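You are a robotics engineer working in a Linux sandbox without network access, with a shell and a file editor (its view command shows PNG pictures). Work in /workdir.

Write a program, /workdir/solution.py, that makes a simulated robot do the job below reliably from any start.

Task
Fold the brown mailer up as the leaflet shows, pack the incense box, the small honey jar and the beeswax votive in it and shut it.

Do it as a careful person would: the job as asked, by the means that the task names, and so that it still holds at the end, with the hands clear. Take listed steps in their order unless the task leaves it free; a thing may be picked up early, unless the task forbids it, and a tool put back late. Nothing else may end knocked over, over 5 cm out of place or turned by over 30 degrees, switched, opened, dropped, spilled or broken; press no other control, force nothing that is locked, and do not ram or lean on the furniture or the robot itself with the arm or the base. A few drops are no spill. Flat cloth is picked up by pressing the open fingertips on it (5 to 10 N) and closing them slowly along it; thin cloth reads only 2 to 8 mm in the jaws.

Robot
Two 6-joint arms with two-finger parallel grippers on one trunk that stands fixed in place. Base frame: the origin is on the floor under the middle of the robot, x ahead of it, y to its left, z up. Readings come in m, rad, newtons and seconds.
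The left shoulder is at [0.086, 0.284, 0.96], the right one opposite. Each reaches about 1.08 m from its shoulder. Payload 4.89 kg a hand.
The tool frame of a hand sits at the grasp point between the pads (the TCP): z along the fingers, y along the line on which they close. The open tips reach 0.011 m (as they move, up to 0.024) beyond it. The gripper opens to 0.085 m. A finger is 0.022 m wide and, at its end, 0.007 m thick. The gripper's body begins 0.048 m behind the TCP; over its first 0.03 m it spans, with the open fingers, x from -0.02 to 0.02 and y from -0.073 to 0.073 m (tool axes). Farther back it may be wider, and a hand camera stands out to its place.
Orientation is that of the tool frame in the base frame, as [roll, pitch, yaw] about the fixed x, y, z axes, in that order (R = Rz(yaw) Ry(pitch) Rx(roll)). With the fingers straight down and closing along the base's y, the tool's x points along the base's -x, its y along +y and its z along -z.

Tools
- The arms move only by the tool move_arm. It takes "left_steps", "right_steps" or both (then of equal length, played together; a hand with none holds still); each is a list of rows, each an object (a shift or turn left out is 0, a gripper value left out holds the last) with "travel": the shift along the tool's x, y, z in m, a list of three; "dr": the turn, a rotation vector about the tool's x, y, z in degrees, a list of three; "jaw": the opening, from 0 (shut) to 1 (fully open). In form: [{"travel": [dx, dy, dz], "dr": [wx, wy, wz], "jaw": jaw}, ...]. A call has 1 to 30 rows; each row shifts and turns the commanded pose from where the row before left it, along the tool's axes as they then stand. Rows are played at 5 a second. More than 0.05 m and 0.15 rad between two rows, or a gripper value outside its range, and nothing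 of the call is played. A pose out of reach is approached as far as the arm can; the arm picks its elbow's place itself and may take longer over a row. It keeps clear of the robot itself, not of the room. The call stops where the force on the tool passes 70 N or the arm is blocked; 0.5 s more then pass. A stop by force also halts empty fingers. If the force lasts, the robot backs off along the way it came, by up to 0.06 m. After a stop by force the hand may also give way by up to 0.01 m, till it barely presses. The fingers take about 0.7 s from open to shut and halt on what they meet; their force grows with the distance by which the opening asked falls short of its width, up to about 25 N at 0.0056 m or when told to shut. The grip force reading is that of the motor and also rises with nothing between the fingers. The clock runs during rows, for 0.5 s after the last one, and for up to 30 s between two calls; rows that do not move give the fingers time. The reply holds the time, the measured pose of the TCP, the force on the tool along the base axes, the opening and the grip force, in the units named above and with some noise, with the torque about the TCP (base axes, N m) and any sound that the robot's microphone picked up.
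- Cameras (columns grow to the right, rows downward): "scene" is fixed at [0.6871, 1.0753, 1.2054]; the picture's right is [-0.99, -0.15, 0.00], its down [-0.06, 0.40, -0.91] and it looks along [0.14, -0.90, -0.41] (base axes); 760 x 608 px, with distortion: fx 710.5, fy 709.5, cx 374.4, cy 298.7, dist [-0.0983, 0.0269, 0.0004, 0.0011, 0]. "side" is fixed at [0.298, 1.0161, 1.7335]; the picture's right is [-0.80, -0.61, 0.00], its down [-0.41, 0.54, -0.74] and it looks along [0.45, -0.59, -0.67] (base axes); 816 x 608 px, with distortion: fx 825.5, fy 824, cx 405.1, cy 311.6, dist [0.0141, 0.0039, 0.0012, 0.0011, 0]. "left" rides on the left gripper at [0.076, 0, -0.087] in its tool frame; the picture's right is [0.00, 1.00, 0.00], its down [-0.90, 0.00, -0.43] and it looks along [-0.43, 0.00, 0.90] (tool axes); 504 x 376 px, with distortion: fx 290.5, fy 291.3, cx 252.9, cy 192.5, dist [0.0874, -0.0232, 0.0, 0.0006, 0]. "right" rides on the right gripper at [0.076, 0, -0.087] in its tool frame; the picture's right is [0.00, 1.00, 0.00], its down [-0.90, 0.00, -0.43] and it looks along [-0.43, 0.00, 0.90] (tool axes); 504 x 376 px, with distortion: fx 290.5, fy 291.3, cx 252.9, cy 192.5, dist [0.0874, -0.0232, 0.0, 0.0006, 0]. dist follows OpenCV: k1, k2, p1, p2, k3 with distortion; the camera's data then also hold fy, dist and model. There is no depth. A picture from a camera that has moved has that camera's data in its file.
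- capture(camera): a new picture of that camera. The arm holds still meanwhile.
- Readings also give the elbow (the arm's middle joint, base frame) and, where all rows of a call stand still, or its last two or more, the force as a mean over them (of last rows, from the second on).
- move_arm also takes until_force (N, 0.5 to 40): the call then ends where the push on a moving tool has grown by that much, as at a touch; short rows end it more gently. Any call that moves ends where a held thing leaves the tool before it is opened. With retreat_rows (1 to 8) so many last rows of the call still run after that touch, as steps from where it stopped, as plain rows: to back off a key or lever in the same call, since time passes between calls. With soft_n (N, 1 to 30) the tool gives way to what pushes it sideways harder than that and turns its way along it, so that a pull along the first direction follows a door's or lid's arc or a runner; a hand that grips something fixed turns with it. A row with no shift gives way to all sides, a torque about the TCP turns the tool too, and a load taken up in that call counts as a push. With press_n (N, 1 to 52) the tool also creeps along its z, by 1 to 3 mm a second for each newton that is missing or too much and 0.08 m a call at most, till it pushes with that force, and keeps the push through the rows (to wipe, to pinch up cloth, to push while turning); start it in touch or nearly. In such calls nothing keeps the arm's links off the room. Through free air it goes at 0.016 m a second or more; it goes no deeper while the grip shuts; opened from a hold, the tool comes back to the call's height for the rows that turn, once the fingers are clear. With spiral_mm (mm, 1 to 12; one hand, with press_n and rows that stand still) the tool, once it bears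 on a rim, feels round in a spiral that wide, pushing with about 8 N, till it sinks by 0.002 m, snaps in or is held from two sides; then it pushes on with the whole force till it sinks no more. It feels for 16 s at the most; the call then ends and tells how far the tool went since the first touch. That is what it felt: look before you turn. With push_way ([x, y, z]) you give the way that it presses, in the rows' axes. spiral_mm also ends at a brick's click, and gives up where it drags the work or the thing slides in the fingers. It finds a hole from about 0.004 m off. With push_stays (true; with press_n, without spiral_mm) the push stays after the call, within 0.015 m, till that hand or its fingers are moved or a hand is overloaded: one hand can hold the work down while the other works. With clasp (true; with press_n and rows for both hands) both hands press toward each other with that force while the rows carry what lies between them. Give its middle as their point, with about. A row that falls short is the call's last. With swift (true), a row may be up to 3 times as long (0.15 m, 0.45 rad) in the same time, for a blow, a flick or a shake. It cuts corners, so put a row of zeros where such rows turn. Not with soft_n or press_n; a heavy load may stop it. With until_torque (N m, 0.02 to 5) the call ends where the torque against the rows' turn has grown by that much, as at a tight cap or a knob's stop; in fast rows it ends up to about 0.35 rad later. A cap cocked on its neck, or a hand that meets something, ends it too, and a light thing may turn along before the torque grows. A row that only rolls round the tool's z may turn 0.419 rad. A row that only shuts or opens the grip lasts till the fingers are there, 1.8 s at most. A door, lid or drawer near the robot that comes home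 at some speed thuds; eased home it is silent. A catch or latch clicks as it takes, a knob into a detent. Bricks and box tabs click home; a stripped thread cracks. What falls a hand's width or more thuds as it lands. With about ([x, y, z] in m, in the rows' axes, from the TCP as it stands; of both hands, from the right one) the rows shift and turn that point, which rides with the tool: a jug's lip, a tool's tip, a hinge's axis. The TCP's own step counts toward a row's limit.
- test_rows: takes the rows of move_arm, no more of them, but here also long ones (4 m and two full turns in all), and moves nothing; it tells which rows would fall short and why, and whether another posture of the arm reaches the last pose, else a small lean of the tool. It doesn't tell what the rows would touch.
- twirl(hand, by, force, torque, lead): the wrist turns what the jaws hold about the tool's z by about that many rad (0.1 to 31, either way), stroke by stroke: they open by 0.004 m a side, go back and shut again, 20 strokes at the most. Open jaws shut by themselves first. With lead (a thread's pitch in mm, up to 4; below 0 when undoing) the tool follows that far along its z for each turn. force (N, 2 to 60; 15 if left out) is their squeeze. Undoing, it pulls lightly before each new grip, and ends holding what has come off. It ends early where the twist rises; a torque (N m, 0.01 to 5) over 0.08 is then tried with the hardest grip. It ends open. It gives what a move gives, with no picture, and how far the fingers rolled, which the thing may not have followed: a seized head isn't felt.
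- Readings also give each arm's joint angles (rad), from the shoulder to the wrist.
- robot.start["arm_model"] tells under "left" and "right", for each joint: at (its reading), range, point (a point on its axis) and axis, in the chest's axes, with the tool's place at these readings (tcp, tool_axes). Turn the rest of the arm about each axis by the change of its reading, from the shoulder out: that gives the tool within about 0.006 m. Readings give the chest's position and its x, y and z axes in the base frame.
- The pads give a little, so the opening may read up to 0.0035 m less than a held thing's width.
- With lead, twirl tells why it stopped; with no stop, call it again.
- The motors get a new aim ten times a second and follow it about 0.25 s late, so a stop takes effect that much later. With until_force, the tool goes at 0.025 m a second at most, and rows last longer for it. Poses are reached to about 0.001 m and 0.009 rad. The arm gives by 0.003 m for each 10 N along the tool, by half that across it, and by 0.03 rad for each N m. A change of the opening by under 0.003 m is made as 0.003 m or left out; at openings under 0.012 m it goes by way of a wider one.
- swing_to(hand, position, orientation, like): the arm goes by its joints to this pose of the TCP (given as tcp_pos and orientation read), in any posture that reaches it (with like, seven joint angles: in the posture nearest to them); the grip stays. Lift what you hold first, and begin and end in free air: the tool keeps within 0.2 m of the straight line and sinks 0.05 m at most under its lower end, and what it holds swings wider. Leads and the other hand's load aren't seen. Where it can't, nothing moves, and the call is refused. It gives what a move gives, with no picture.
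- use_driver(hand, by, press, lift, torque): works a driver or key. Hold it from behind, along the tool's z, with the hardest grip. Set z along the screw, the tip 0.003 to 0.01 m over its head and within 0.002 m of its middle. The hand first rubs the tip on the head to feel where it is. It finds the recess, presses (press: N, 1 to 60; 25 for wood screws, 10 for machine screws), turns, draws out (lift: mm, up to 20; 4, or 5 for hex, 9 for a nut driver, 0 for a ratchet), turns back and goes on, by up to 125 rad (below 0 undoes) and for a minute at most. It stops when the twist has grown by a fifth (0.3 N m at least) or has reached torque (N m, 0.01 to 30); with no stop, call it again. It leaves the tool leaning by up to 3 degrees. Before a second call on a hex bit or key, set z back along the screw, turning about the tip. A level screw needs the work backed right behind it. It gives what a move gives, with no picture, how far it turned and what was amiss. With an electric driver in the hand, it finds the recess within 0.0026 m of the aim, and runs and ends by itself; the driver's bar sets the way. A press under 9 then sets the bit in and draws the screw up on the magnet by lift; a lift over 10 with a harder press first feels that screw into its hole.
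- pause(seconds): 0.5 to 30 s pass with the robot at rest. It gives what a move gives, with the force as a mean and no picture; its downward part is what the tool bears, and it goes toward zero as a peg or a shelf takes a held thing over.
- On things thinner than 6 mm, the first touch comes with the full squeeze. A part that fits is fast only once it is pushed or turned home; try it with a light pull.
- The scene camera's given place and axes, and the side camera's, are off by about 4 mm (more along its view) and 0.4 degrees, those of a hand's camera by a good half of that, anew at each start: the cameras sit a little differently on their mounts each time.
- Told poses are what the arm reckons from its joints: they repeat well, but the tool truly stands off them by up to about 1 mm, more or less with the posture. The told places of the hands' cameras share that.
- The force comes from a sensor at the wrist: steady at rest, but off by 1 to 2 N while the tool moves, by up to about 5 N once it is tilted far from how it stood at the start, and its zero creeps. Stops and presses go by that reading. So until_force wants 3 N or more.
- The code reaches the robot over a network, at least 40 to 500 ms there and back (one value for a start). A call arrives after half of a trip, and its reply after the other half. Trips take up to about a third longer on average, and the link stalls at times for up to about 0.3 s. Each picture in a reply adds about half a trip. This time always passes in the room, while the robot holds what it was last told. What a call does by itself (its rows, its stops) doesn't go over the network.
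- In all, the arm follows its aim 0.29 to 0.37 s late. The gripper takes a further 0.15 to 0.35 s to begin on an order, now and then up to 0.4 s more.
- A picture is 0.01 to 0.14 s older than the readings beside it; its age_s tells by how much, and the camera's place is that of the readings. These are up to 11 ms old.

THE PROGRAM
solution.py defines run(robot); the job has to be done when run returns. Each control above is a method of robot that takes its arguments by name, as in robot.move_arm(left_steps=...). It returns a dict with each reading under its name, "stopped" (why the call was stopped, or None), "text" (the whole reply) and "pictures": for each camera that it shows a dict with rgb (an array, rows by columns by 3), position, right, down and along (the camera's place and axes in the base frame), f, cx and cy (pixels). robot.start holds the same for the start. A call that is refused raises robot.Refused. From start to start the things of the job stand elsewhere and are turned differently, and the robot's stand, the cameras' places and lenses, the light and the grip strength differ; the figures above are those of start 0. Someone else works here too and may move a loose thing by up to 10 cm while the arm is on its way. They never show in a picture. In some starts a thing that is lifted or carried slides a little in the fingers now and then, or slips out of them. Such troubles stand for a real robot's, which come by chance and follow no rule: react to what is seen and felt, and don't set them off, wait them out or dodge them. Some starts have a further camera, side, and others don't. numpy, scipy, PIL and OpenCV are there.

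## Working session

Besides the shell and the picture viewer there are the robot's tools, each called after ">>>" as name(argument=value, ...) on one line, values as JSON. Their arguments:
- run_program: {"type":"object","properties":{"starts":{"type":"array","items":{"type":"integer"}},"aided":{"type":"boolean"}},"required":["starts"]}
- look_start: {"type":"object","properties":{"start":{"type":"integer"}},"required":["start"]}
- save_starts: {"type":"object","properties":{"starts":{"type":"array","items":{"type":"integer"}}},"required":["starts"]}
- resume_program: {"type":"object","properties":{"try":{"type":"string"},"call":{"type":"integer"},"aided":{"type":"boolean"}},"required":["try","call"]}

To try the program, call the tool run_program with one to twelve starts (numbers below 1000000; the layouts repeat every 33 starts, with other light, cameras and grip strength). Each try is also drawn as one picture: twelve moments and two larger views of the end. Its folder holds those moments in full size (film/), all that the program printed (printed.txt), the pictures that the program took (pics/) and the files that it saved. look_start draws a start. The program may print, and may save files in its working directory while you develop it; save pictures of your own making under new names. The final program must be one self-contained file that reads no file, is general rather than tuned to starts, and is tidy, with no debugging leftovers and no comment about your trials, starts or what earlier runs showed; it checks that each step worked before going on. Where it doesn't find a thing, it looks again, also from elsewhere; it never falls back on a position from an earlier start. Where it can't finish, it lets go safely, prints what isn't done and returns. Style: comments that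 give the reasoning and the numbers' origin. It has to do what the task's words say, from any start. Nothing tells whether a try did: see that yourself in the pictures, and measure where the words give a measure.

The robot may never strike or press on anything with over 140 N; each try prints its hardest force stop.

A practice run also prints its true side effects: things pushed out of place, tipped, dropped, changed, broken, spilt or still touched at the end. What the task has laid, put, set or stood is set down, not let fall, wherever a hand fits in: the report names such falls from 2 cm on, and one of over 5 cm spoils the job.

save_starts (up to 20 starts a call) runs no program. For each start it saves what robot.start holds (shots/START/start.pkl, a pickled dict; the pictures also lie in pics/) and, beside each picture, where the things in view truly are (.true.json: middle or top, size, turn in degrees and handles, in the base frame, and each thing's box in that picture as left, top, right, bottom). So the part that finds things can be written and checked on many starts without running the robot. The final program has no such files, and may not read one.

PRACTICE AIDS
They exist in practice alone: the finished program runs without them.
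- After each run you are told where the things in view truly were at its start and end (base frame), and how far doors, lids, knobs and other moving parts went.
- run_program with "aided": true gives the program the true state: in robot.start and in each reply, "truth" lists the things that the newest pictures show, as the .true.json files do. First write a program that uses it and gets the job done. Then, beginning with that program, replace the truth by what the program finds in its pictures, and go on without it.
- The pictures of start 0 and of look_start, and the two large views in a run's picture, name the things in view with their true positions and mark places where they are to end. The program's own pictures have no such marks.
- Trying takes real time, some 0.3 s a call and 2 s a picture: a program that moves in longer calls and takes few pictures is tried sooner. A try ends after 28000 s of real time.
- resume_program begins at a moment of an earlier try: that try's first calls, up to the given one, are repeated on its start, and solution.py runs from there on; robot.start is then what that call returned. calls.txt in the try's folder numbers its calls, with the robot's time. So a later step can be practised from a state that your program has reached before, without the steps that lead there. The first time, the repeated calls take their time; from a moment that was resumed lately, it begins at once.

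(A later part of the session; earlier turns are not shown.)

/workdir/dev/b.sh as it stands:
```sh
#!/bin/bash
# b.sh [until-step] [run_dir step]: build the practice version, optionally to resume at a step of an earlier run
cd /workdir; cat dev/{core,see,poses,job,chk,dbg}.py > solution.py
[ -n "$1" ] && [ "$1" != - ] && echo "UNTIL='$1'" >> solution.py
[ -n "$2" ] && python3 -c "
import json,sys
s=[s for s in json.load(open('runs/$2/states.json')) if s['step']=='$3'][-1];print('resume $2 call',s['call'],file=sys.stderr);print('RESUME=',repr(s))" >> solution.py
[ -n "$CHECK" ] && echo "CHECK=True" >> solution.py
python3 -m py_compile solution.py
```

```bash
cd /workdir && cat dev/dbg.py dev/chk.py dev/logs.sh dev/film.py dev/rec.py; ls runs | tail -8
```

```text
# ---------------------------------------------------------------- practice only
import traceback, pickle
np.set_printoptions(precision=1, suppress=True, linewidth=200)
_LOG = []; _REC = []; KNOWN = {}; TRUE = {}
def log(*a):
    _LOG.append(' '.join(str(x) for x in a))
    open('log.txt', 'w').write('\n'.join(_LOG) + '\n')
DEBUG = log
def _note(self, stopped):
    extra = [l for l in self.read['text'].split('\n') if not l.startswith(('clock', 'left_', 'right_', 'chest', 'left joints', 'right joints', 'stops so', 'stopped'))]
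    if extra: log('   text:', self.read['clock'], extra)
    if stopped and 'as much as was asked' not in stopped: log('   STOP:', self.read['clock'], stopped.replace('; the commanded pose is now the measured one', ''), [f.name for f in traceback.extract_stack()[-6:-2]])
Arms.note = _note
class Counted:
    def __init__(s, r, n=0): s.r = r; s.n = n; s.start = r.start; s.Refused = r.Refused; s.job = None
    def __getattr__(s, k):
        f = getattr(s.r, k)
        def g(**kw):
            s.n += 1; o = f(**kw)
            TRUE.update({t['name'].replace('brown mailer ', ''): t for t in o.get('truth', [])})
            if k == 'capture' and s.job and kw['camera'] in HANDS:
                h = kw['camera']; pic = dict(o['pictures'][h]); pic.pop('rgb'); a = s.job.a
                if 'truth' in o: a.read['truth'] = o['truth']
                _REC.append((s.n, h, pic, (*a.pose(h), a.opening(h)), dict(TRUE), dict(s.job.mailer), s.job.cameras[h].mount.copy()))
                pickle.dump(_REC, open('rec.pkl', 'wb'))
            return o
        return g
def things(a): return {t['name'].replace('brown mailer ', ''): t for t in a.read.get('truth', [])}
def short(n): return n.replace('left ', 'L').replace('right ', 'R').replace(' wall', '').replace('lid ', '').replace('front ear', 'fe').replace('back ear', 'be').replace('wall ', '').replace('tuck ', '')
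def true_angles(T):
    A = {n: t['now'] for n, t in T.items() if 'now' in t}
    m = T.get('brown mailer')
    if m:
        for n, t in T.items():
            if n.endswith(' ear'):
                w = n.split()[1] + ' wall'; ax = np.array(t['axis']) @ rot(Z, m['yaw'])
                if abs(ax[2]) > 0.05: ax = ax * np.sign(ax[2]); A.setdefault(w, np.degrees(np.arctan2(ax[2], ax[1] * (1 if w[0] == 'b' else -1))))
    return A
_SHOWN = {}
def _jnote(self, tag, *hands):
    a = self.a; T = things(a); m = TRUE.get('brown mailer'); A = true_angles(T); KNOWN.update(A); M = self.mailer
    s = f"{tag} #{a.robot.n} t={a.read['clock']:.0f} "
    if tag.startswith(('look', 'found', 'calib')):
        s += f"({M['x']:.0f},{M['y']:.0f},{M['yaw']:.0f}) "
        if m: s += f"err({M['x'] - m['centre'][0] * 1000:.1f},{M['y'] - m['centre'][1] * 1000:.1f},{wrap(M['yaw'] - m['yaw']):.1f}) "
        if not tag.startswith('look'): s += f"z={M['z']:.1f} edge={self.edge:.0f} " + ' '.join(str(c.mount) for c in self.cameras.values())
        s += ' '.join(f"{short(n)}={M[n]:.0f}/{KNOWN.get(n, 0):.0f}" for n in PANELS if n in M and (abs(M[n] - KNOWN.get(n, 0)) > 4 or abs(_SHOWN.get(n, 0) - KNOWN.get(n, 0)) > 3))
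        _SHOWN.update(KNOWN)
    else:
        if m and (np.hypot(M['x'] - m['centre'][0] * 1000, M['y'] - m['centre'][1] * 1000) > 2.5 or m['tilt']): s += f"box off({m['centre'][0] * 1000 - M['x']:.0f},{m['centre'][1] * 1000 - M['y']:.0f},{wrap(m['yaw'] - M['yaw']):.0f}) tilt {m['tilt']} "
        s += ' '.join(f"{short(n)}={v:.0f}" for n, v in sorted(A.items()) if abs(v - _SHOWN.get(n, 0)) >= 3)
    for n, t in TRUE.items():
        for g in GOODS:
            if g in n and m:
                c = np.array(t['centre']) * 1000
                if g in self.goods and (tag.startswith(('found', 'look', 'slip')) or tag == f'close look at {g}'):
                    e = np.array([self.goods[g]['x'], self.goods[g]['y']]) - c[:2]
                    if np.hypot(*e) > 4 or g in tag or t['tilt']: s += f" {g[:3]} err{e} tilt {t['tilt']}"
                elif g not in self.goods and tag.startswith(('look', 'pushed')):
                    l = Place(m['centre'][0] * 1000, m['centre'][1] * 1000, m['yaw']).local(c).round()
                    if np.abs(_SHOWN.get(g, 0) - l).max() > 2: s += f" {g[:3]} in{l} yaw {wrap(t['yaw'] - m['yaw']):.0f} tilt {t['tilt']}"; _SHOWN[g] = l
    for h in hands: s += f" | {h[0]} F{a.force(h).round().astype(int)} e{(a.pose(h)[0] - a.goal[h][0]).round().astype(int)} g{a.opening(h):.1f}"
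    log(s)
Job.note = _jnote
def _checked_travel(self, *args, _t=Job.travel, **kw):
    a = self.a; job = self
    def move(paths, **o):
        rows = a._rows(paths, 25, 8); worst = (99,)
        for i in range(len(next(iter(rows.values())))):
            W = {}
            for h in HANDS:
                p, R, g = rows[h][i] if h in rows else (*a.goal[h], a.gap[h])
                tips, rest = coarse(g); A = arm_pts(h, p, R); W[h] = {'h': np.vstack([tips, rest])[::2] @ R.T + p, **({'arm': A[::2]} if A is not None else {})}
                if h in rows and 1 < i < len(rows[h]) - 1 and 'x' in job.mailer and p[2] < 1010:
                    for k, d in {**card_clear(W[h], job.place, job.mailer, 8), **table_clear(W[h], job.edge or 598, 4)}.items(): worst = min(worst, (round(d), h, i, len(rows[h]), k))
            d = hands_clear(*W.values())
            if d < 25: worst = min(worst, (round(d - 17), 'hands-17', i))
        if worst[0] < 3: log('   CLOSE', worst, [f.name for f in traceback.extract_stack()[-6:-3]])
        del a.move
        return a.move(paths, **o)
    a.move = move
    return _t(self, *args, **kw)
CHECK = False
def save_state(j, name):
    return dict(step=name, call=j.robot.n, mailer=dict(j.mailer), goods={k: dict(v) for k, v in j.goods.items()}, edge=j.edge, lane=j.lane,
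                cams={h: (c.mount.tolist(), c.table_colour.tolist()) for h, c in j.cameras.items()}, gap=dict(j.a.gap))
def restore(j, st):
    j.mailer, j.goods, j.edge, j.lane = st['mailer'], st['goods'], st['edge'], st['lane']; j.robot.n = st['call']
    for h, (m, c) in st['cams'].items(): j.cameras[h].mount, j.cameras[h].table_colour = np.array(m), np.array(c, np.float32)
RESUME = None; UNTIL = None
def run(robot):
    import json
    try:
        r = Counted(robot); j = r.job = Job(r); saved = []
        if CHECK: Job.travel = _checked_travel
        steps = j.steps()
        if RESUME: restore(j, RESUME); steps = steps[[n for n, _ in steps].index(RESUME['step']):]
        for name, step in steps:
            if 'x' in j.mailer: saved.append(save_state(j, name)); json.dump(saved, open('states.json', 'w'), default=float)
            if name == UNTIL: break
            log(f'=== {name} #{r.n}')
            step()
        log('=== END')
    except Exception:
        log(traceback.format_exc()[-900:])
"""offline clearance checks and drawing"""
import numpy as np,cv2
def boxpts(lo,hi,d=4):
    ax=[np.linspace(a,b,max(2,int(np.ceil((b-a)/d))+1)) for a,b in zip(lo,hi)]
    G=np.stack(np.meshgrid(*ax,indexing='ij'),-1).reshape(-1,3)
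    return G[((G==lo)|(G==hi)).any(1)]
def bar(a,b,w,hx,d=4):
    a,b=np.array(a,float),np.array(b,float);L=np.linalg.norm(b-a);u=(b-a)/L;n=np.array([-u[1],u[0]])
    P=boxpts([-hx,-w/2,-w/3],[hx,w/2,L+w/3],d);yz=a+P[:,1:2]*n+P[:,2:3]*u
    return np.column_stack([P[:,0],yz])
def cyl(a,b,r,d=8):
    a,b=np.array(a,float),np.array(b,float);u=unit(b-a);n=unit(np.cross(u,[0.3,0.5,0.81]));m=np.cross(u,n)
    t=np.linspace(0,2*np.pi,int(2*np.pi*r/d),endpoint=False);ring=np.outer(np.cos(t),n)+np.outer(np.sin(t),m)
    out=[a+(b-a)*k+ring*r for k in np.linspace(0,1,int(np.linalg.norm(b-a)/d)+2)]
    out+=[e+ring*r*k for e in(a,b) for k in(0.3,0.65)]
    return np.vstack(out)
_H={}
def hand_parts(gap):
    gap=round(gap)
    if gap in _H:return _H[gap]
    t=tip_reach(gap);g=gap/2;drv=(np.interp(gap,[0,42,85],[57,64,64]),np.interp(gap,[0,42,85],[-66,-79,-92]))
    pad=boxpts([-11,g,t-37.5],[11,g+7,t],2);pad=pad[~((abs(pad[:,0])>9)&(pad[:,2]>t-1))]
    fing=np.vstack([pad,boxpts([-7.5,g+7,t-37.5],[7.5,g+13,t-8],2.5)])
    kn=np.vstack([bar((g+7,t-44),(g+23,t-49),13,13.5),bar((g+7,t-50),(13,-80),12,19.5),bar((g+23,t-50),drv,13,10),bar(drv,(32,-92),13,8)])
    mir=lambda P:np.vstack([P,P*[1,-1,1]])
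    palm=np.vstack([boxpts([-15,-16,-70],[15,16,-48]),boxpts([-15,-40,-100],[15,40,-72])])
    parts={'f+':fing,'f-':fing*[1,-1,1],'knuckle':np.vstack([mir(kn),palm]),'body':cyl([0,0,-100],[0,0,-200],39),
           'block':boxpts([-55,-20,-122],[-30,20,-85],6),'cam':np.vstack([boxpts([66,-16,-116],[99,16,-84],6),boxpts([38,-8,-124],[66,8,-104],6)])}
    _H[gap]=parts;return parts
def arm_pts(hand,p,R):
    q=joints_for(hand,p,R)
    if q is None:return None
    m=np.array([1,1 if hand=='left' else -1,1.]);hd=-q[0];r=np.array([np.cos(hd),np.sin(hd),0]);a=np.array([-r[1],r[0],0])
    d=lambda t:r*np.sin(t)+Z*np.cos(t)
    e=SHOULDER+425*d(q[1]);w=e+392*d(q[1]+q[2]);u=d(q[1]+q[2]-q[3]+np.pi/2);w1=w-a*134;w2=w1+u*100;z=m*R[:,2]
    return m*np.vstack([cyl(e-a*7,w-a*7,45,16),cyl(w+a*52,w-a*90,42,14),cyl(w1-u*58,w1+u*55,42,14),cyl(w2-z*58,w2+z*45,42,14)])
def hand_world(hand,p,R,gap):
    out={k:v@R.T+p for k,v in hand_parts(gap).items()}
    A=arm_pts(hand,p,R)
    if A is not None:out['arm']=A
    return out
def poly_sd(P,poly):
    poly=np.array(poly,float);a=poly;b=np.roll(poly,-1,0);e=b-a
    w=P[:,None]-a;t=np.clip((w*e).sum(-1)/(e*e).sum(-1),0,1);d=np.linalg.norm(w-t[...,None]*e,axis=-1).min(1)
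    c=((a[:,1]>P[:,1:2])!=(b[:,1]>P[:,1:2]))&(P[:,0:1]<a[:,0]+(P[:,1:2]-a[:,1])*e[:,0]/np.where(e[:,1]==0,1e-9,e[:,1]))
    return np.where(c.sum(1)%2,-d,d)
def card_clear(parts,place,angles,lim=8):
    """distance of each hand part to each panel; negative = how deep the panel cuts in (in-plane)"""
    res={};fr=panel_frames(angles)
    for k,P in parts.items():
        L=place.local(P)
        for n,(R,t) in fr.items():
            Q=(L-t)@R;poly=np.array(PANELS[n][3]);near=(abs(Q[:,2])<lim+30)&(Q[:,:2]>poly.min(0)-lim).all(1)&(Q[:,:2]<poly.max(0)+lim).all(1)
            if not near.any():continue
            Q=Q[near];s=poly_sd(Q[:,:2],poly);d=np.hypot(np.maximum(s,0),np.maximum(abs(Q[:,2])-1.5,0)).min()
            ins=Q[s<0,2]
            if d<2.5 and len(ins) and ins.min()<1.5 and ins.max()>-1.5:
                d=-min(ins.max()+1.5,1.5-ins.min(),-s[abs(Q[:,2])<4].min() if (abs(Q[:,2])<4).any() else 0)
            if d<lim:res[k,n]=d
    return res
def table_clear(parts,edge,lim=8):
    res={}
    for k,P in parts.items():
        dx,dz=edge-P[:,0],P[:,2]-740
        d=np.where((dx<0)&(dz<0),np.maximum(dx,dz),np.hypot(np.maximum(dx,0),np.maximum(dz,0))).min()
        if d<lim:res[k,'table']=d
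    return res
def hands_clear(A,B):
    from scipy.spatial import cKDTree
    return cKDTree(np.vstack(list(A.values()))).query(np.vstack(list(B.values())))[0].min()
def report(tag,poses,place,angles,edge=600,lim=6):
    W={h:hand_world(h,*ps) for h,ps in poses.items()};s=tag+': '
    for h in W:
        r={**card_clear(W[h],place,angles,lim),**table_clear(W[h],edge,lim)};q=joints_for(h,*poses[h][:2])
        s+=f"[{h[0]}{'' if reachable(h,*poses[h][:2]) else ' UNREACH'} q={np.round(q[2:],1) if q is not None else None}] "+' '.join(f"{k}/{n.replace('left ','L').replace('right ','R').replace(' wall','')}:{d:.0f}" for (k,n),d in r.items())+' '
    if len(W)==2:s+=f" hands {hands_clear(*W.values()):.0f}"
    print(s)
def draw(poses,place,angles,views=((0,0),(90,0),(0,90)),size=420,scale=1.0,centre=(0,0,70),edge=600):
    ims=[];fr=panel_frames(angles)
    for az,el in views:
        V=rot(X,el-90)@rot(Z,-az);im=np.full((size,size,3),255,np.uint8)
        pr=lambda L:(((L-centre)@V.T)[:,:2]*[scale,-scale]+size/2).round().astype(np.int32)
        cv2.polylines(im,[pr(place.local([[edge,-400,740],[edge,500,740],[1000,500,740],[1000,-400,740]]))],True,(160,160,0))
        for h,ps in poses.items():
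            for k,P in hand_world(h,*ps).items():
                uv=pr(place.local(P));uv=uv[((uv>=0)&(uv<size)).all(1)];im[uv[:,1],uv[:,0]]=(200,0,0) if h=='left' else (0,0,200)
        for n,(R,t) in fr.items():
            cv2.polylines(im,[pr(np.column_stack([PANELS[n][3],np.zeros(len(PANELS[n][3]))])@R.T+t)],True,(0,110,0),1,cv2.LINE_AA)
        ims.append(im)
    return np.hstack(ims)
_C={}
def coarse(gap):
    gap=round(gap)
    if gap not in _C:
        out={}
        for k,P in hand_parts(gap).items():
            _,i=np.unique(np.round(P/4.5),axis=0,return_index=True);out[k]=P[i]
        t=tip_reach(gap);F=np.vstack([out.pop('f+'),out.pop('f-')]);tip=F[:,2]>t-22
        _C[gap]=(F[tip],np.vstack([F[~tip]]+list(out.values())))
    return _C[gap]
def clear(p,R,gap,angle_sets,skip=(),lim=25,table=True,edge_y=None):
    """least clearance (mailer frame) of the hand from the card; the tips may touch the panels in skip"""
    tips,rest=(P@R.T+p for P in coarse(gap));best=(lim,'')
    for angles in angle_sets:
        for n,(Q,t) in panel_frames(angles).items():
            L=((rest if n in skip else np.vstack([tips,rest]))-t)@Q;poly=np.array(PANELS[n][3])
            L=L[(abs(L[:,2])<best[0]+1.5)&(L[:,:2]>poly.min(0)-lim).all(1)&(L[:,:2]<poly.max(0)+lim).all(1)] if best[0]>3 else L[(abs(L[:,2])<4.5)&(L[:,:2]>poly.min(0)-3).all(1)&(L[:,:2]<poly.max(0)+3).all(1)]
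            if not len(L):continue
            s=poly_sd(L[:,:2],poly);d=np.hypot(np.maximum(s,0),np.maximum(abs(L[:,2])-1.5,0)).min()
            if d<1.5 and (abs(L[:,2])<3).any():d=min(d,s[abs(L[:,2])<3].min())
            if d<best[0]:best=(d,n)
    if table:
        d=rest[:,2] if edge_y is None else np.maximum(rest[:,2],edge_y-rest[:,1])
        if d.min()<best[0]:best=(d.min(),'table')
    return best

#!/bin/bash
cd /workdir; n=${1:-$(ls runs | tail -1 | cut -d_ -f1)}; date
for d in runs/${n}_*; do echo "== $d"; sed -E 's/ (Lbe|Lfe|Rbe|Rfe|Louter|Router|back|front)=(89|90)//g' $d/log.txt | cut -c1-${2:-260}; done
import sys,glob,cv2,numpy as np
# film.py run kind idx... : montage of frames
d=sorted(glob.glob('/workdir/runs/'+sys.argv[1]+'*'))[-1]
kind=sys.argv[2]
fs=sorted(glob.glob(d+'/film/*.png')) if kind=='film' else sorted(glob.glob(d+f'/pics/*{kind}.png'))
idx=[int(a) for a in sys.argv[3:]] or range(len(fs))
ims=[]
for i in idx:
    im=cv2.imread(fs[i]);im=cv2.resize(im,(640,int(640*im.shape[0]/im.shape[1])),interpolation=cv2.INTER_AREA if im.shape[1]>640 else cv2.INTER_CUBIC)
    cv2.putText(im,fs[i].split('/')[-1],(5,20),0,0.6,(0,255,255),2);ims.append(im)
H=max(i.shape[0] for i in ims);ims=[np.pad(i,((0,H-i.shape[0]),(0,0),(0,0))) for i in ims]
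n=min(3,len(ims)) if len(ims)!=4 else 2
while len(ims)%n: ims.append(np.zeros_like(ims[0]))
cv2.imwrite('/workdir/tmp/a.png',np.vstack([np.hstack(ims[j:j+n]) for j in range(0,len(ims),n)]));print(len(fs))
import sys,time,glob,pickle,cv2,numpy as np
def load(run):
    """recorded hand pictures of a run: (tag, hand, picture, hand pose, truth)"""
    d=sorted(glob.glob('/workdir/runs/'+run+'*'))[0] if not run.startswith('/') else run
    rec=pickle.load(open(d+'/rec.pkl','rb'))
    fs=[f for f in sorted(glob.glob(d+'/pics/*.png'),key=lambda f:int(f.split('/')[-1].split('_')[0])) if f.endswith(('left.png','right.png'))][-len(rec):]
    for r,f in zip(rec,fs):
        assert f.endswith(r[1]+'.png');r[2]['rgb']=cv2.imread(f)[:,:,::-1].copy()
    return rec
039_start14
039_start17
039_start27
039_start29
039_start3
039_start31
040_start3
040_start31
```

```bash
cd /workdir && CHECK=1 dev/b.sh - && tail -3 solution.py
```

```text
    except Exception:
        log(traceback.format_exc()[-900:])
CHECK=True
```

>>> run_program(starts=[3,16,27], aided=true)

```text
start 3: the program ran to its end; ended at 830 s after 349 calls; force stops 0; side effects: none; picture: runs/041_start3/film.png
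truly, at the start (base frame, m): brown mailer middle [0.751, 0.258, 0.741], turned -100.0 degrees; incense box middle [0.817, -0.125, 0.753], turned -23.0 degrees; brown mailer inside top [0.754, 0.258, 0.743], turned -100.0 degrees; small honey jar middle [0.861, 0.47, 0.759], turned 47.0 degrees; beeswax votive middle [0.936, 0.481, 0.756], turned 3.0 degrees; brown mailer left front ear middle [0.691, 0.393, 0.741], turned to -0.0 degrees (shut 90.0, open 0.0); brown mailer front wall middle [0.669, 0.273, 0.741], turned to -0.0 degrees (shut 90.0, open 0.0); brown mailer right inner wall middle [0.716, 0.06, 0.741], turned to 0.0 degrees (shut 90.0, open 0.0); brown mailer right wall top middle [0.722, 0.093, 0.741], turned to 0.0 degrees (shut 90.0, open 0.0); brown mailer left wall top middle [0.779, 0.424, 0.741], turned to 0.0 degrees (shut 90.0, open 0.0); brown mailer left outer wall middle [0.773, 0.39, 0.741], turned to -0.0 degrees (shut 90.0, open 0.0); brown mailer left inner wall middle [0.785, 0.457, 0.741], turned to 0.0 degrees (shut 90.0, open 0.0); brown mailer right front ear middle [0.649, 0.151, 0.741], turned to -0.0 degrees (shut 90.0, open 0.0); brown mailer right outer wall middle [0.728, 0.126, 0.741], turned to -0.0 degrees (shut 90.0, open 0.0)
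truly, at the end (base frame, m): brown mailer middle [0.693, 0.105, 0.741], turned -90.0 degrees; incense box middle [0.698, 0.163, 0.756], turned 1.0 degrees; brown mailer inside top [0.697, 0.105, 0.743], turned -90.0 degrees; small honey jar middle [0.679, 0.055, 0.762], turned 16.0 degrees; beeswax votive middle [0.709, 0.104, 0.76], turned -8.0 degrees; brown mailer left wall top middle [0.694, 0.205, 0.803], turned to 81.4 degrees (shut 90.0, open 0.0); brown mailer right wall top middle [0.692, 0.004, 0.803], turned to 82.7 degrees (shut 90.0, open 0.0); brown mailer left front ear middle [0.664, 0.205, 0.771], turned to 89.5 degrees (shut 90.0, open 0.0); brown mailer right front ear middle [0.663, 0.005, 0.771], turned to 89.5 degrees (shut 90.0, open 0.0); brown mailer left outer wall middle [0.694, 0.208, 0.772], turned to 89.6 degrees (shut 90.0, open 0.0); brown mailer left inner wall middle [0.694, 0.201, 0.774], turned to 97.8 degrees (shut 90.0, open 0.0); brown mailer left lid wing middle [0.695, 0.196, 0.778], turned to 92.4 degrees (shut 90.0, open 0.0); brown mailer right outer wall middle [0.692, 0.001, 0.772], turned to 89.6 degrees (shut 90.0, open 0.0); brown mailer right inner wall middle [0.692, 0.008, 0.773], turned to 96.6 degrees (shut 90.0, open 0.0); brown mailer right lid wing middle [0.694, 0.013, 0.778], turned to 91.3 degrees (shut 90.0, open 0.0); brown mailer left back ear middle [0.723, 0.205, 0.77], turned to 89.5 degrees (shut 90.0, open 0.0)
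truly, parts that move: brown mailer left front ear turns from 90 (shut) to 0 (open) degrees: -0 at the start, -78.4 to 157 on the way, 89.5 at the end; brown mailer front wall turns from 90 (shut) to 0 (open) degrees: -0 at the start, -0 to 162.9 on the way, 89.2 at the end; brown mailer right inner wall turns from 90 (shut) to 0 (open) degrees: 0 at the start, 0 to 105.8 on the way, 96.6 at the end; brown mailer right wall top turns from 90 (shut) to 0 (open) degrees: 0 at the start, 0 to 99.2 on the way, 82.7 at the end; brown mailer left wall top turns from 90 (shut) to 0 (open) degrees: 0 at the start, 0 to 94.2 on the way, 81.4 at the end; brown mailer left outer wall turns from 90 (shut) to 0 (open) degrees: -0 at the start, -0.1 to 90.4 on the way, 89.6 at the end; brown mailer left inner wall turns from 90 (shut) to 0 (open) degrees: 0 at the start, 0 to 110.5 on the way, 97.8 at the end; brown mailer right front ear turns from 90 (shut) to 0 (open) degrees: -0 at the start, -78.4 to 154.2 on the way, 89.5 at the end

start 16: the program ran to its end; ended at 80 s after 50 calls; force stops 0; side effects: none; picture: runs/041_start16/film.png
truly, at the start (base frame, m): brown mailer middle [0.842, 0.251, 0.741], turned 88.0 degrees; incense box middle [0.714, -0.174, 0.753], turned -66.0 degrees; brown mailer inside top [0.838, 0.251, 0.743], turned 88.0 degrees; small honey jar middle [0.924, 0.436, 0.759], turned -161.0 degrees; beeswax votive middle [0.735, 0.456, 0.756], turned -122.0 degrees; brown mailer right lid wing middle [0.682, 0.371, 0.741], turned to 0.0 degrees (shut 90.0, open 0.0); brown mailer left lid wing middle [0.674, 0.143, 0.741], turned to 0.0 degrees (shut 90.0, open 0.0); brown mailer right back ear middle [0.766, 0.377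, 0.741], turned to 0.0 degrees (shut 90.0, open 0.0); brown mailer left back ear middle [0.756, 0.131, 0.741], turned to 0.0 degrees (shut 90.0, open 0.0); brown mailer tuck flap middle [0.6, 0.26, 0.741], turned to -0.0 degrees (shut 90.0, open 0.0); brown mailer right inner wall middle [0.85, 0.452, 0.741], turned to 0.0 degrees (shut 90.0, open 0.0); brown mailer right wall top middle [0.849, 0.419, 0.741], turned to 0.0 degrees (shut 90.0, open 0.0); brown mailer lid middle [0.678, 0.257, 0.741], turned to -0.0 degrees (shut 90.0, open 0.0); brown mailer left inner wall middle [0.835, 0.05, 0.741], turned to 0.0 degrees (shut 90.0, open 0.0); brown mailer right outer wall middle [0.848, 0.385, 0.741], turned to -0.0 degrees (shut 90.0, open 0.0); brown mailer left wall top middle [0.836, 0.083, 0.741], turned to 0.0 degrees (shut 90.0, open 0.0)
truly, at the end (base frame, m): brown mailer middle [0.806, 0.127, 0.741], turned 85.0 degrees; incense box middle [0.684, -0.239, 0.753], turned 0.0 degrees; brown mailer inside top [0.802, 0.128, 0.743], turned 85.0 degrees; small honey jar middle [0.95, 0.495, 0.759], turned -170.0 degrees; beeswax votive middle [0.735, 0.456, 0.756], turned -122.0 degrees; brown mailer left outer wall middle [0.795, -0.006, 0.742], turned to 0.0 degrees (shut 90.0, open 0.0); brown mailer left wall top middle [0.792, -0.04, 0.742], turned to 0.0 degrees (shut 90.0, open 0.0); brown mailer left back ear middle [0.714, 0.012, 0.742], turned to 0.0 degrees (shut 90.0, open 0.0); brown mailer right back ear middle [0.735, 0.257, 0.742], turned to 0.1 degrees (shut 90.0, open 0.0); brown mailer left inner wall middle [0.789, -0.073, 0.742], turned to 0.0 degrees (shut 90.0, open 0.0); brown mailer right outer wall middle [0.817, 0.261, 0.742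], turned to 0.0 degrees (shut 90.0, open 0.0); brown mailer back wall middle [0.723, 0.134, 0.742], turned to 0.0 degrees (shut 90.0, open 0.0); brown mailer right wall top middle [0.82, 0.295, 0.742], turned to -0.0 degrees (shut 90.0, open 0.0); brown mailer right lid wing middle [0.651, 0.255, 0.742], turned to 0.1 degrees (shut 90.0, open 0.0); brown mailer left front ear middle [0.877, -0.002, 0.742], turned to 0.0 degrees (shut 90.0, open 0.0); brown mailer left lid wing middle [0.632, 0.027, 0.742], turned to 0.0 degrees (shut 90.0, open 0.0)
truly, parts that move: brown mailer right lid wing turns from 90 (shut) to 0 (open) degrees: 0 at the start, 0 to 0.1 on the way, 0.1 at the end; brown mailer left lid wing turns from 90 (shut) to 0 (open) degrees: 0 at the start, 0 to 0 on the way, 0 at the end; brown mailer right back ear turns from 90 (shut) to 0 (open) degrees: 0 at the start, 0 to 0.1 on the way, 0.1 at the end; brown mailer left back ear turns from 90 (shut) to 0 (open) degrees: 0 at the start, 0 to 0 on the way, 0 at the end; brown mailer tuck flap turns from 90 (shut) to 0 (open) degrees: -0 at the start, -0 to -0 on the way, -0 at the end; brown mailer right inner wall turns from 90 (shut) to 0 (open) degrees: 0 at the start, 0 to 0 on the way, 0 at the end; brown mailer right wall top turns from 90 (shut) to 0 (open) degrees: 0 at the start, 0 to 0 on the way, -0 at the end; brown mailer lid turns from 90 (shut) to 0 (open) degrees: -0 at the start, -0 to -0 on the way, -0 at the end

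start 27: the program ran to its end; ended at 481 s after 262 calls; force stops 0; side effects: none; picture: runs/041_start27/film.png
truly, at the start (base frame, m): brown mailer middle [0.72, -0.338, 0.741], turned -72.0 degrees; incense box middle [0.946, -0.573, 0.753], turned -157.0 degrees; brown mailer inside top [0.724, -0.336, 0.743], turned -72.0 degrees; small honey jar middle [0.782, -0.025, 0.759], turned 51.0 degrees; beeswax votive middle [0.92, -0.062, 0.756], turned 9.0 degrees; brown mailer right front ear middle [0.681, -0.48, 0.741], turned to -0.0 degrees (shut 90.0, open 0.0); brown mailer front wall middle [0.642, -0.364, 0.741], turned to -0.0 degrees (shut 90.0, open 0.0); brown mailer right outer wall middle [0.762, -0.465, 0.741], turned to -0.0 degrees (shut 90.0, open 0.0); brown mailer right wall top middle [0.773, -0.497, 0.741], turned to 0.0 degrees (shut 90.0, open 0.0); brown mailer right inner wall middle [0.783, -0.529, 0.741], turned to 0.0 degrees (shut 90.0, open 0.0); brown mailer left inner wall middle [0.657, -0.147, 0.741], turned to 0.0 degrees (shut 90.0, open 0.0); brown mailer left wall top middle [0.667, -0.178, 0.741], turned to 0.0 degrees (shut 90.0, open 0.0); brown mailer left front ear middle [0.604, -0.247, 0.741], turned to -0.0 degrees (shut 90.0, open 0.0); brown mailer left outer wall middle [0.678, -0.21, 0.741], turned to -0.0 degrees (shut 90.0, open 0.0); brown mailer right back ear middle [0.836, -0.429, 0.741], turned to 0.0 degrees (shut 90.0, open 0.0); brown mailer left back ear middle [0.759, -0.195, 0.741], turned to 0.0 degrees (shut 90.0, open 0.0)
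truly, at the end (base frame, m): brown mailer middle [0.698, -0.101, 0.741], turned -90.0 degrees; incense box middle [0.697, -0.246, 0.753], turned 180.0 degrees; brown mailer inside top [0.702, -0.101, 0.743], turned -90.0 degrees; small honey jar middle [0.667, 0.211, 0.759], turned 72.0 degrees; beeswax votive middle [0.906, 0.18, 0.757], turned 28.0 degrees; brown mailer right lid wing middle [0.751, -0.215, 0.854], turned to 0.1 degrees (shut 90.0, open 0.0); folded green t-shirt middle [0.813, 0.71, 0.771], turned -89.0 degrees
truly, parts that move: brown mailer right front ear turns from 90 (shut) to 0 (open) degrees: -0 at the start, -78.2 to 153.1 on the way, 89.5 at the end; brown mailer front wall turns from 90 (shut) to 0 (open) degrees: -0 at the start, -0 to 163 on the way, 89.3 at the end; brown mailer right outer wall turns from 90 (shut) to 0 (open) degrees: -0 at the start, -0.1 to 90.3 on the way, 89.6 at the end; brown mailer right wall top turns from 90 (shut) to 0 (open) degrees: 0 at the start, 0 to 90.2 on the way, 81.3 at the end; brown mailer right inner wall turns from 90 (shut) to 0 (open) degrees: 0 at the start, 0 to 109.3 on the way, 97.9 at the end; brown mailer left inner wall turns from 90 (shut) to 0 (open) degrees: 0 at the start, 0 to 107.2 on the way, 97.8 at the end; brown mailer left wall top turns from 90 (shut) to 0 (open) degrees: 0 at the start, 0 to 99 on the way, 81.4 at the end; brown mailer left front ear turns from 90 (shut) to 0 (open) degrees: -0 at the start, -78.2 to 151.9 on the way, 89.5 at the end
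```

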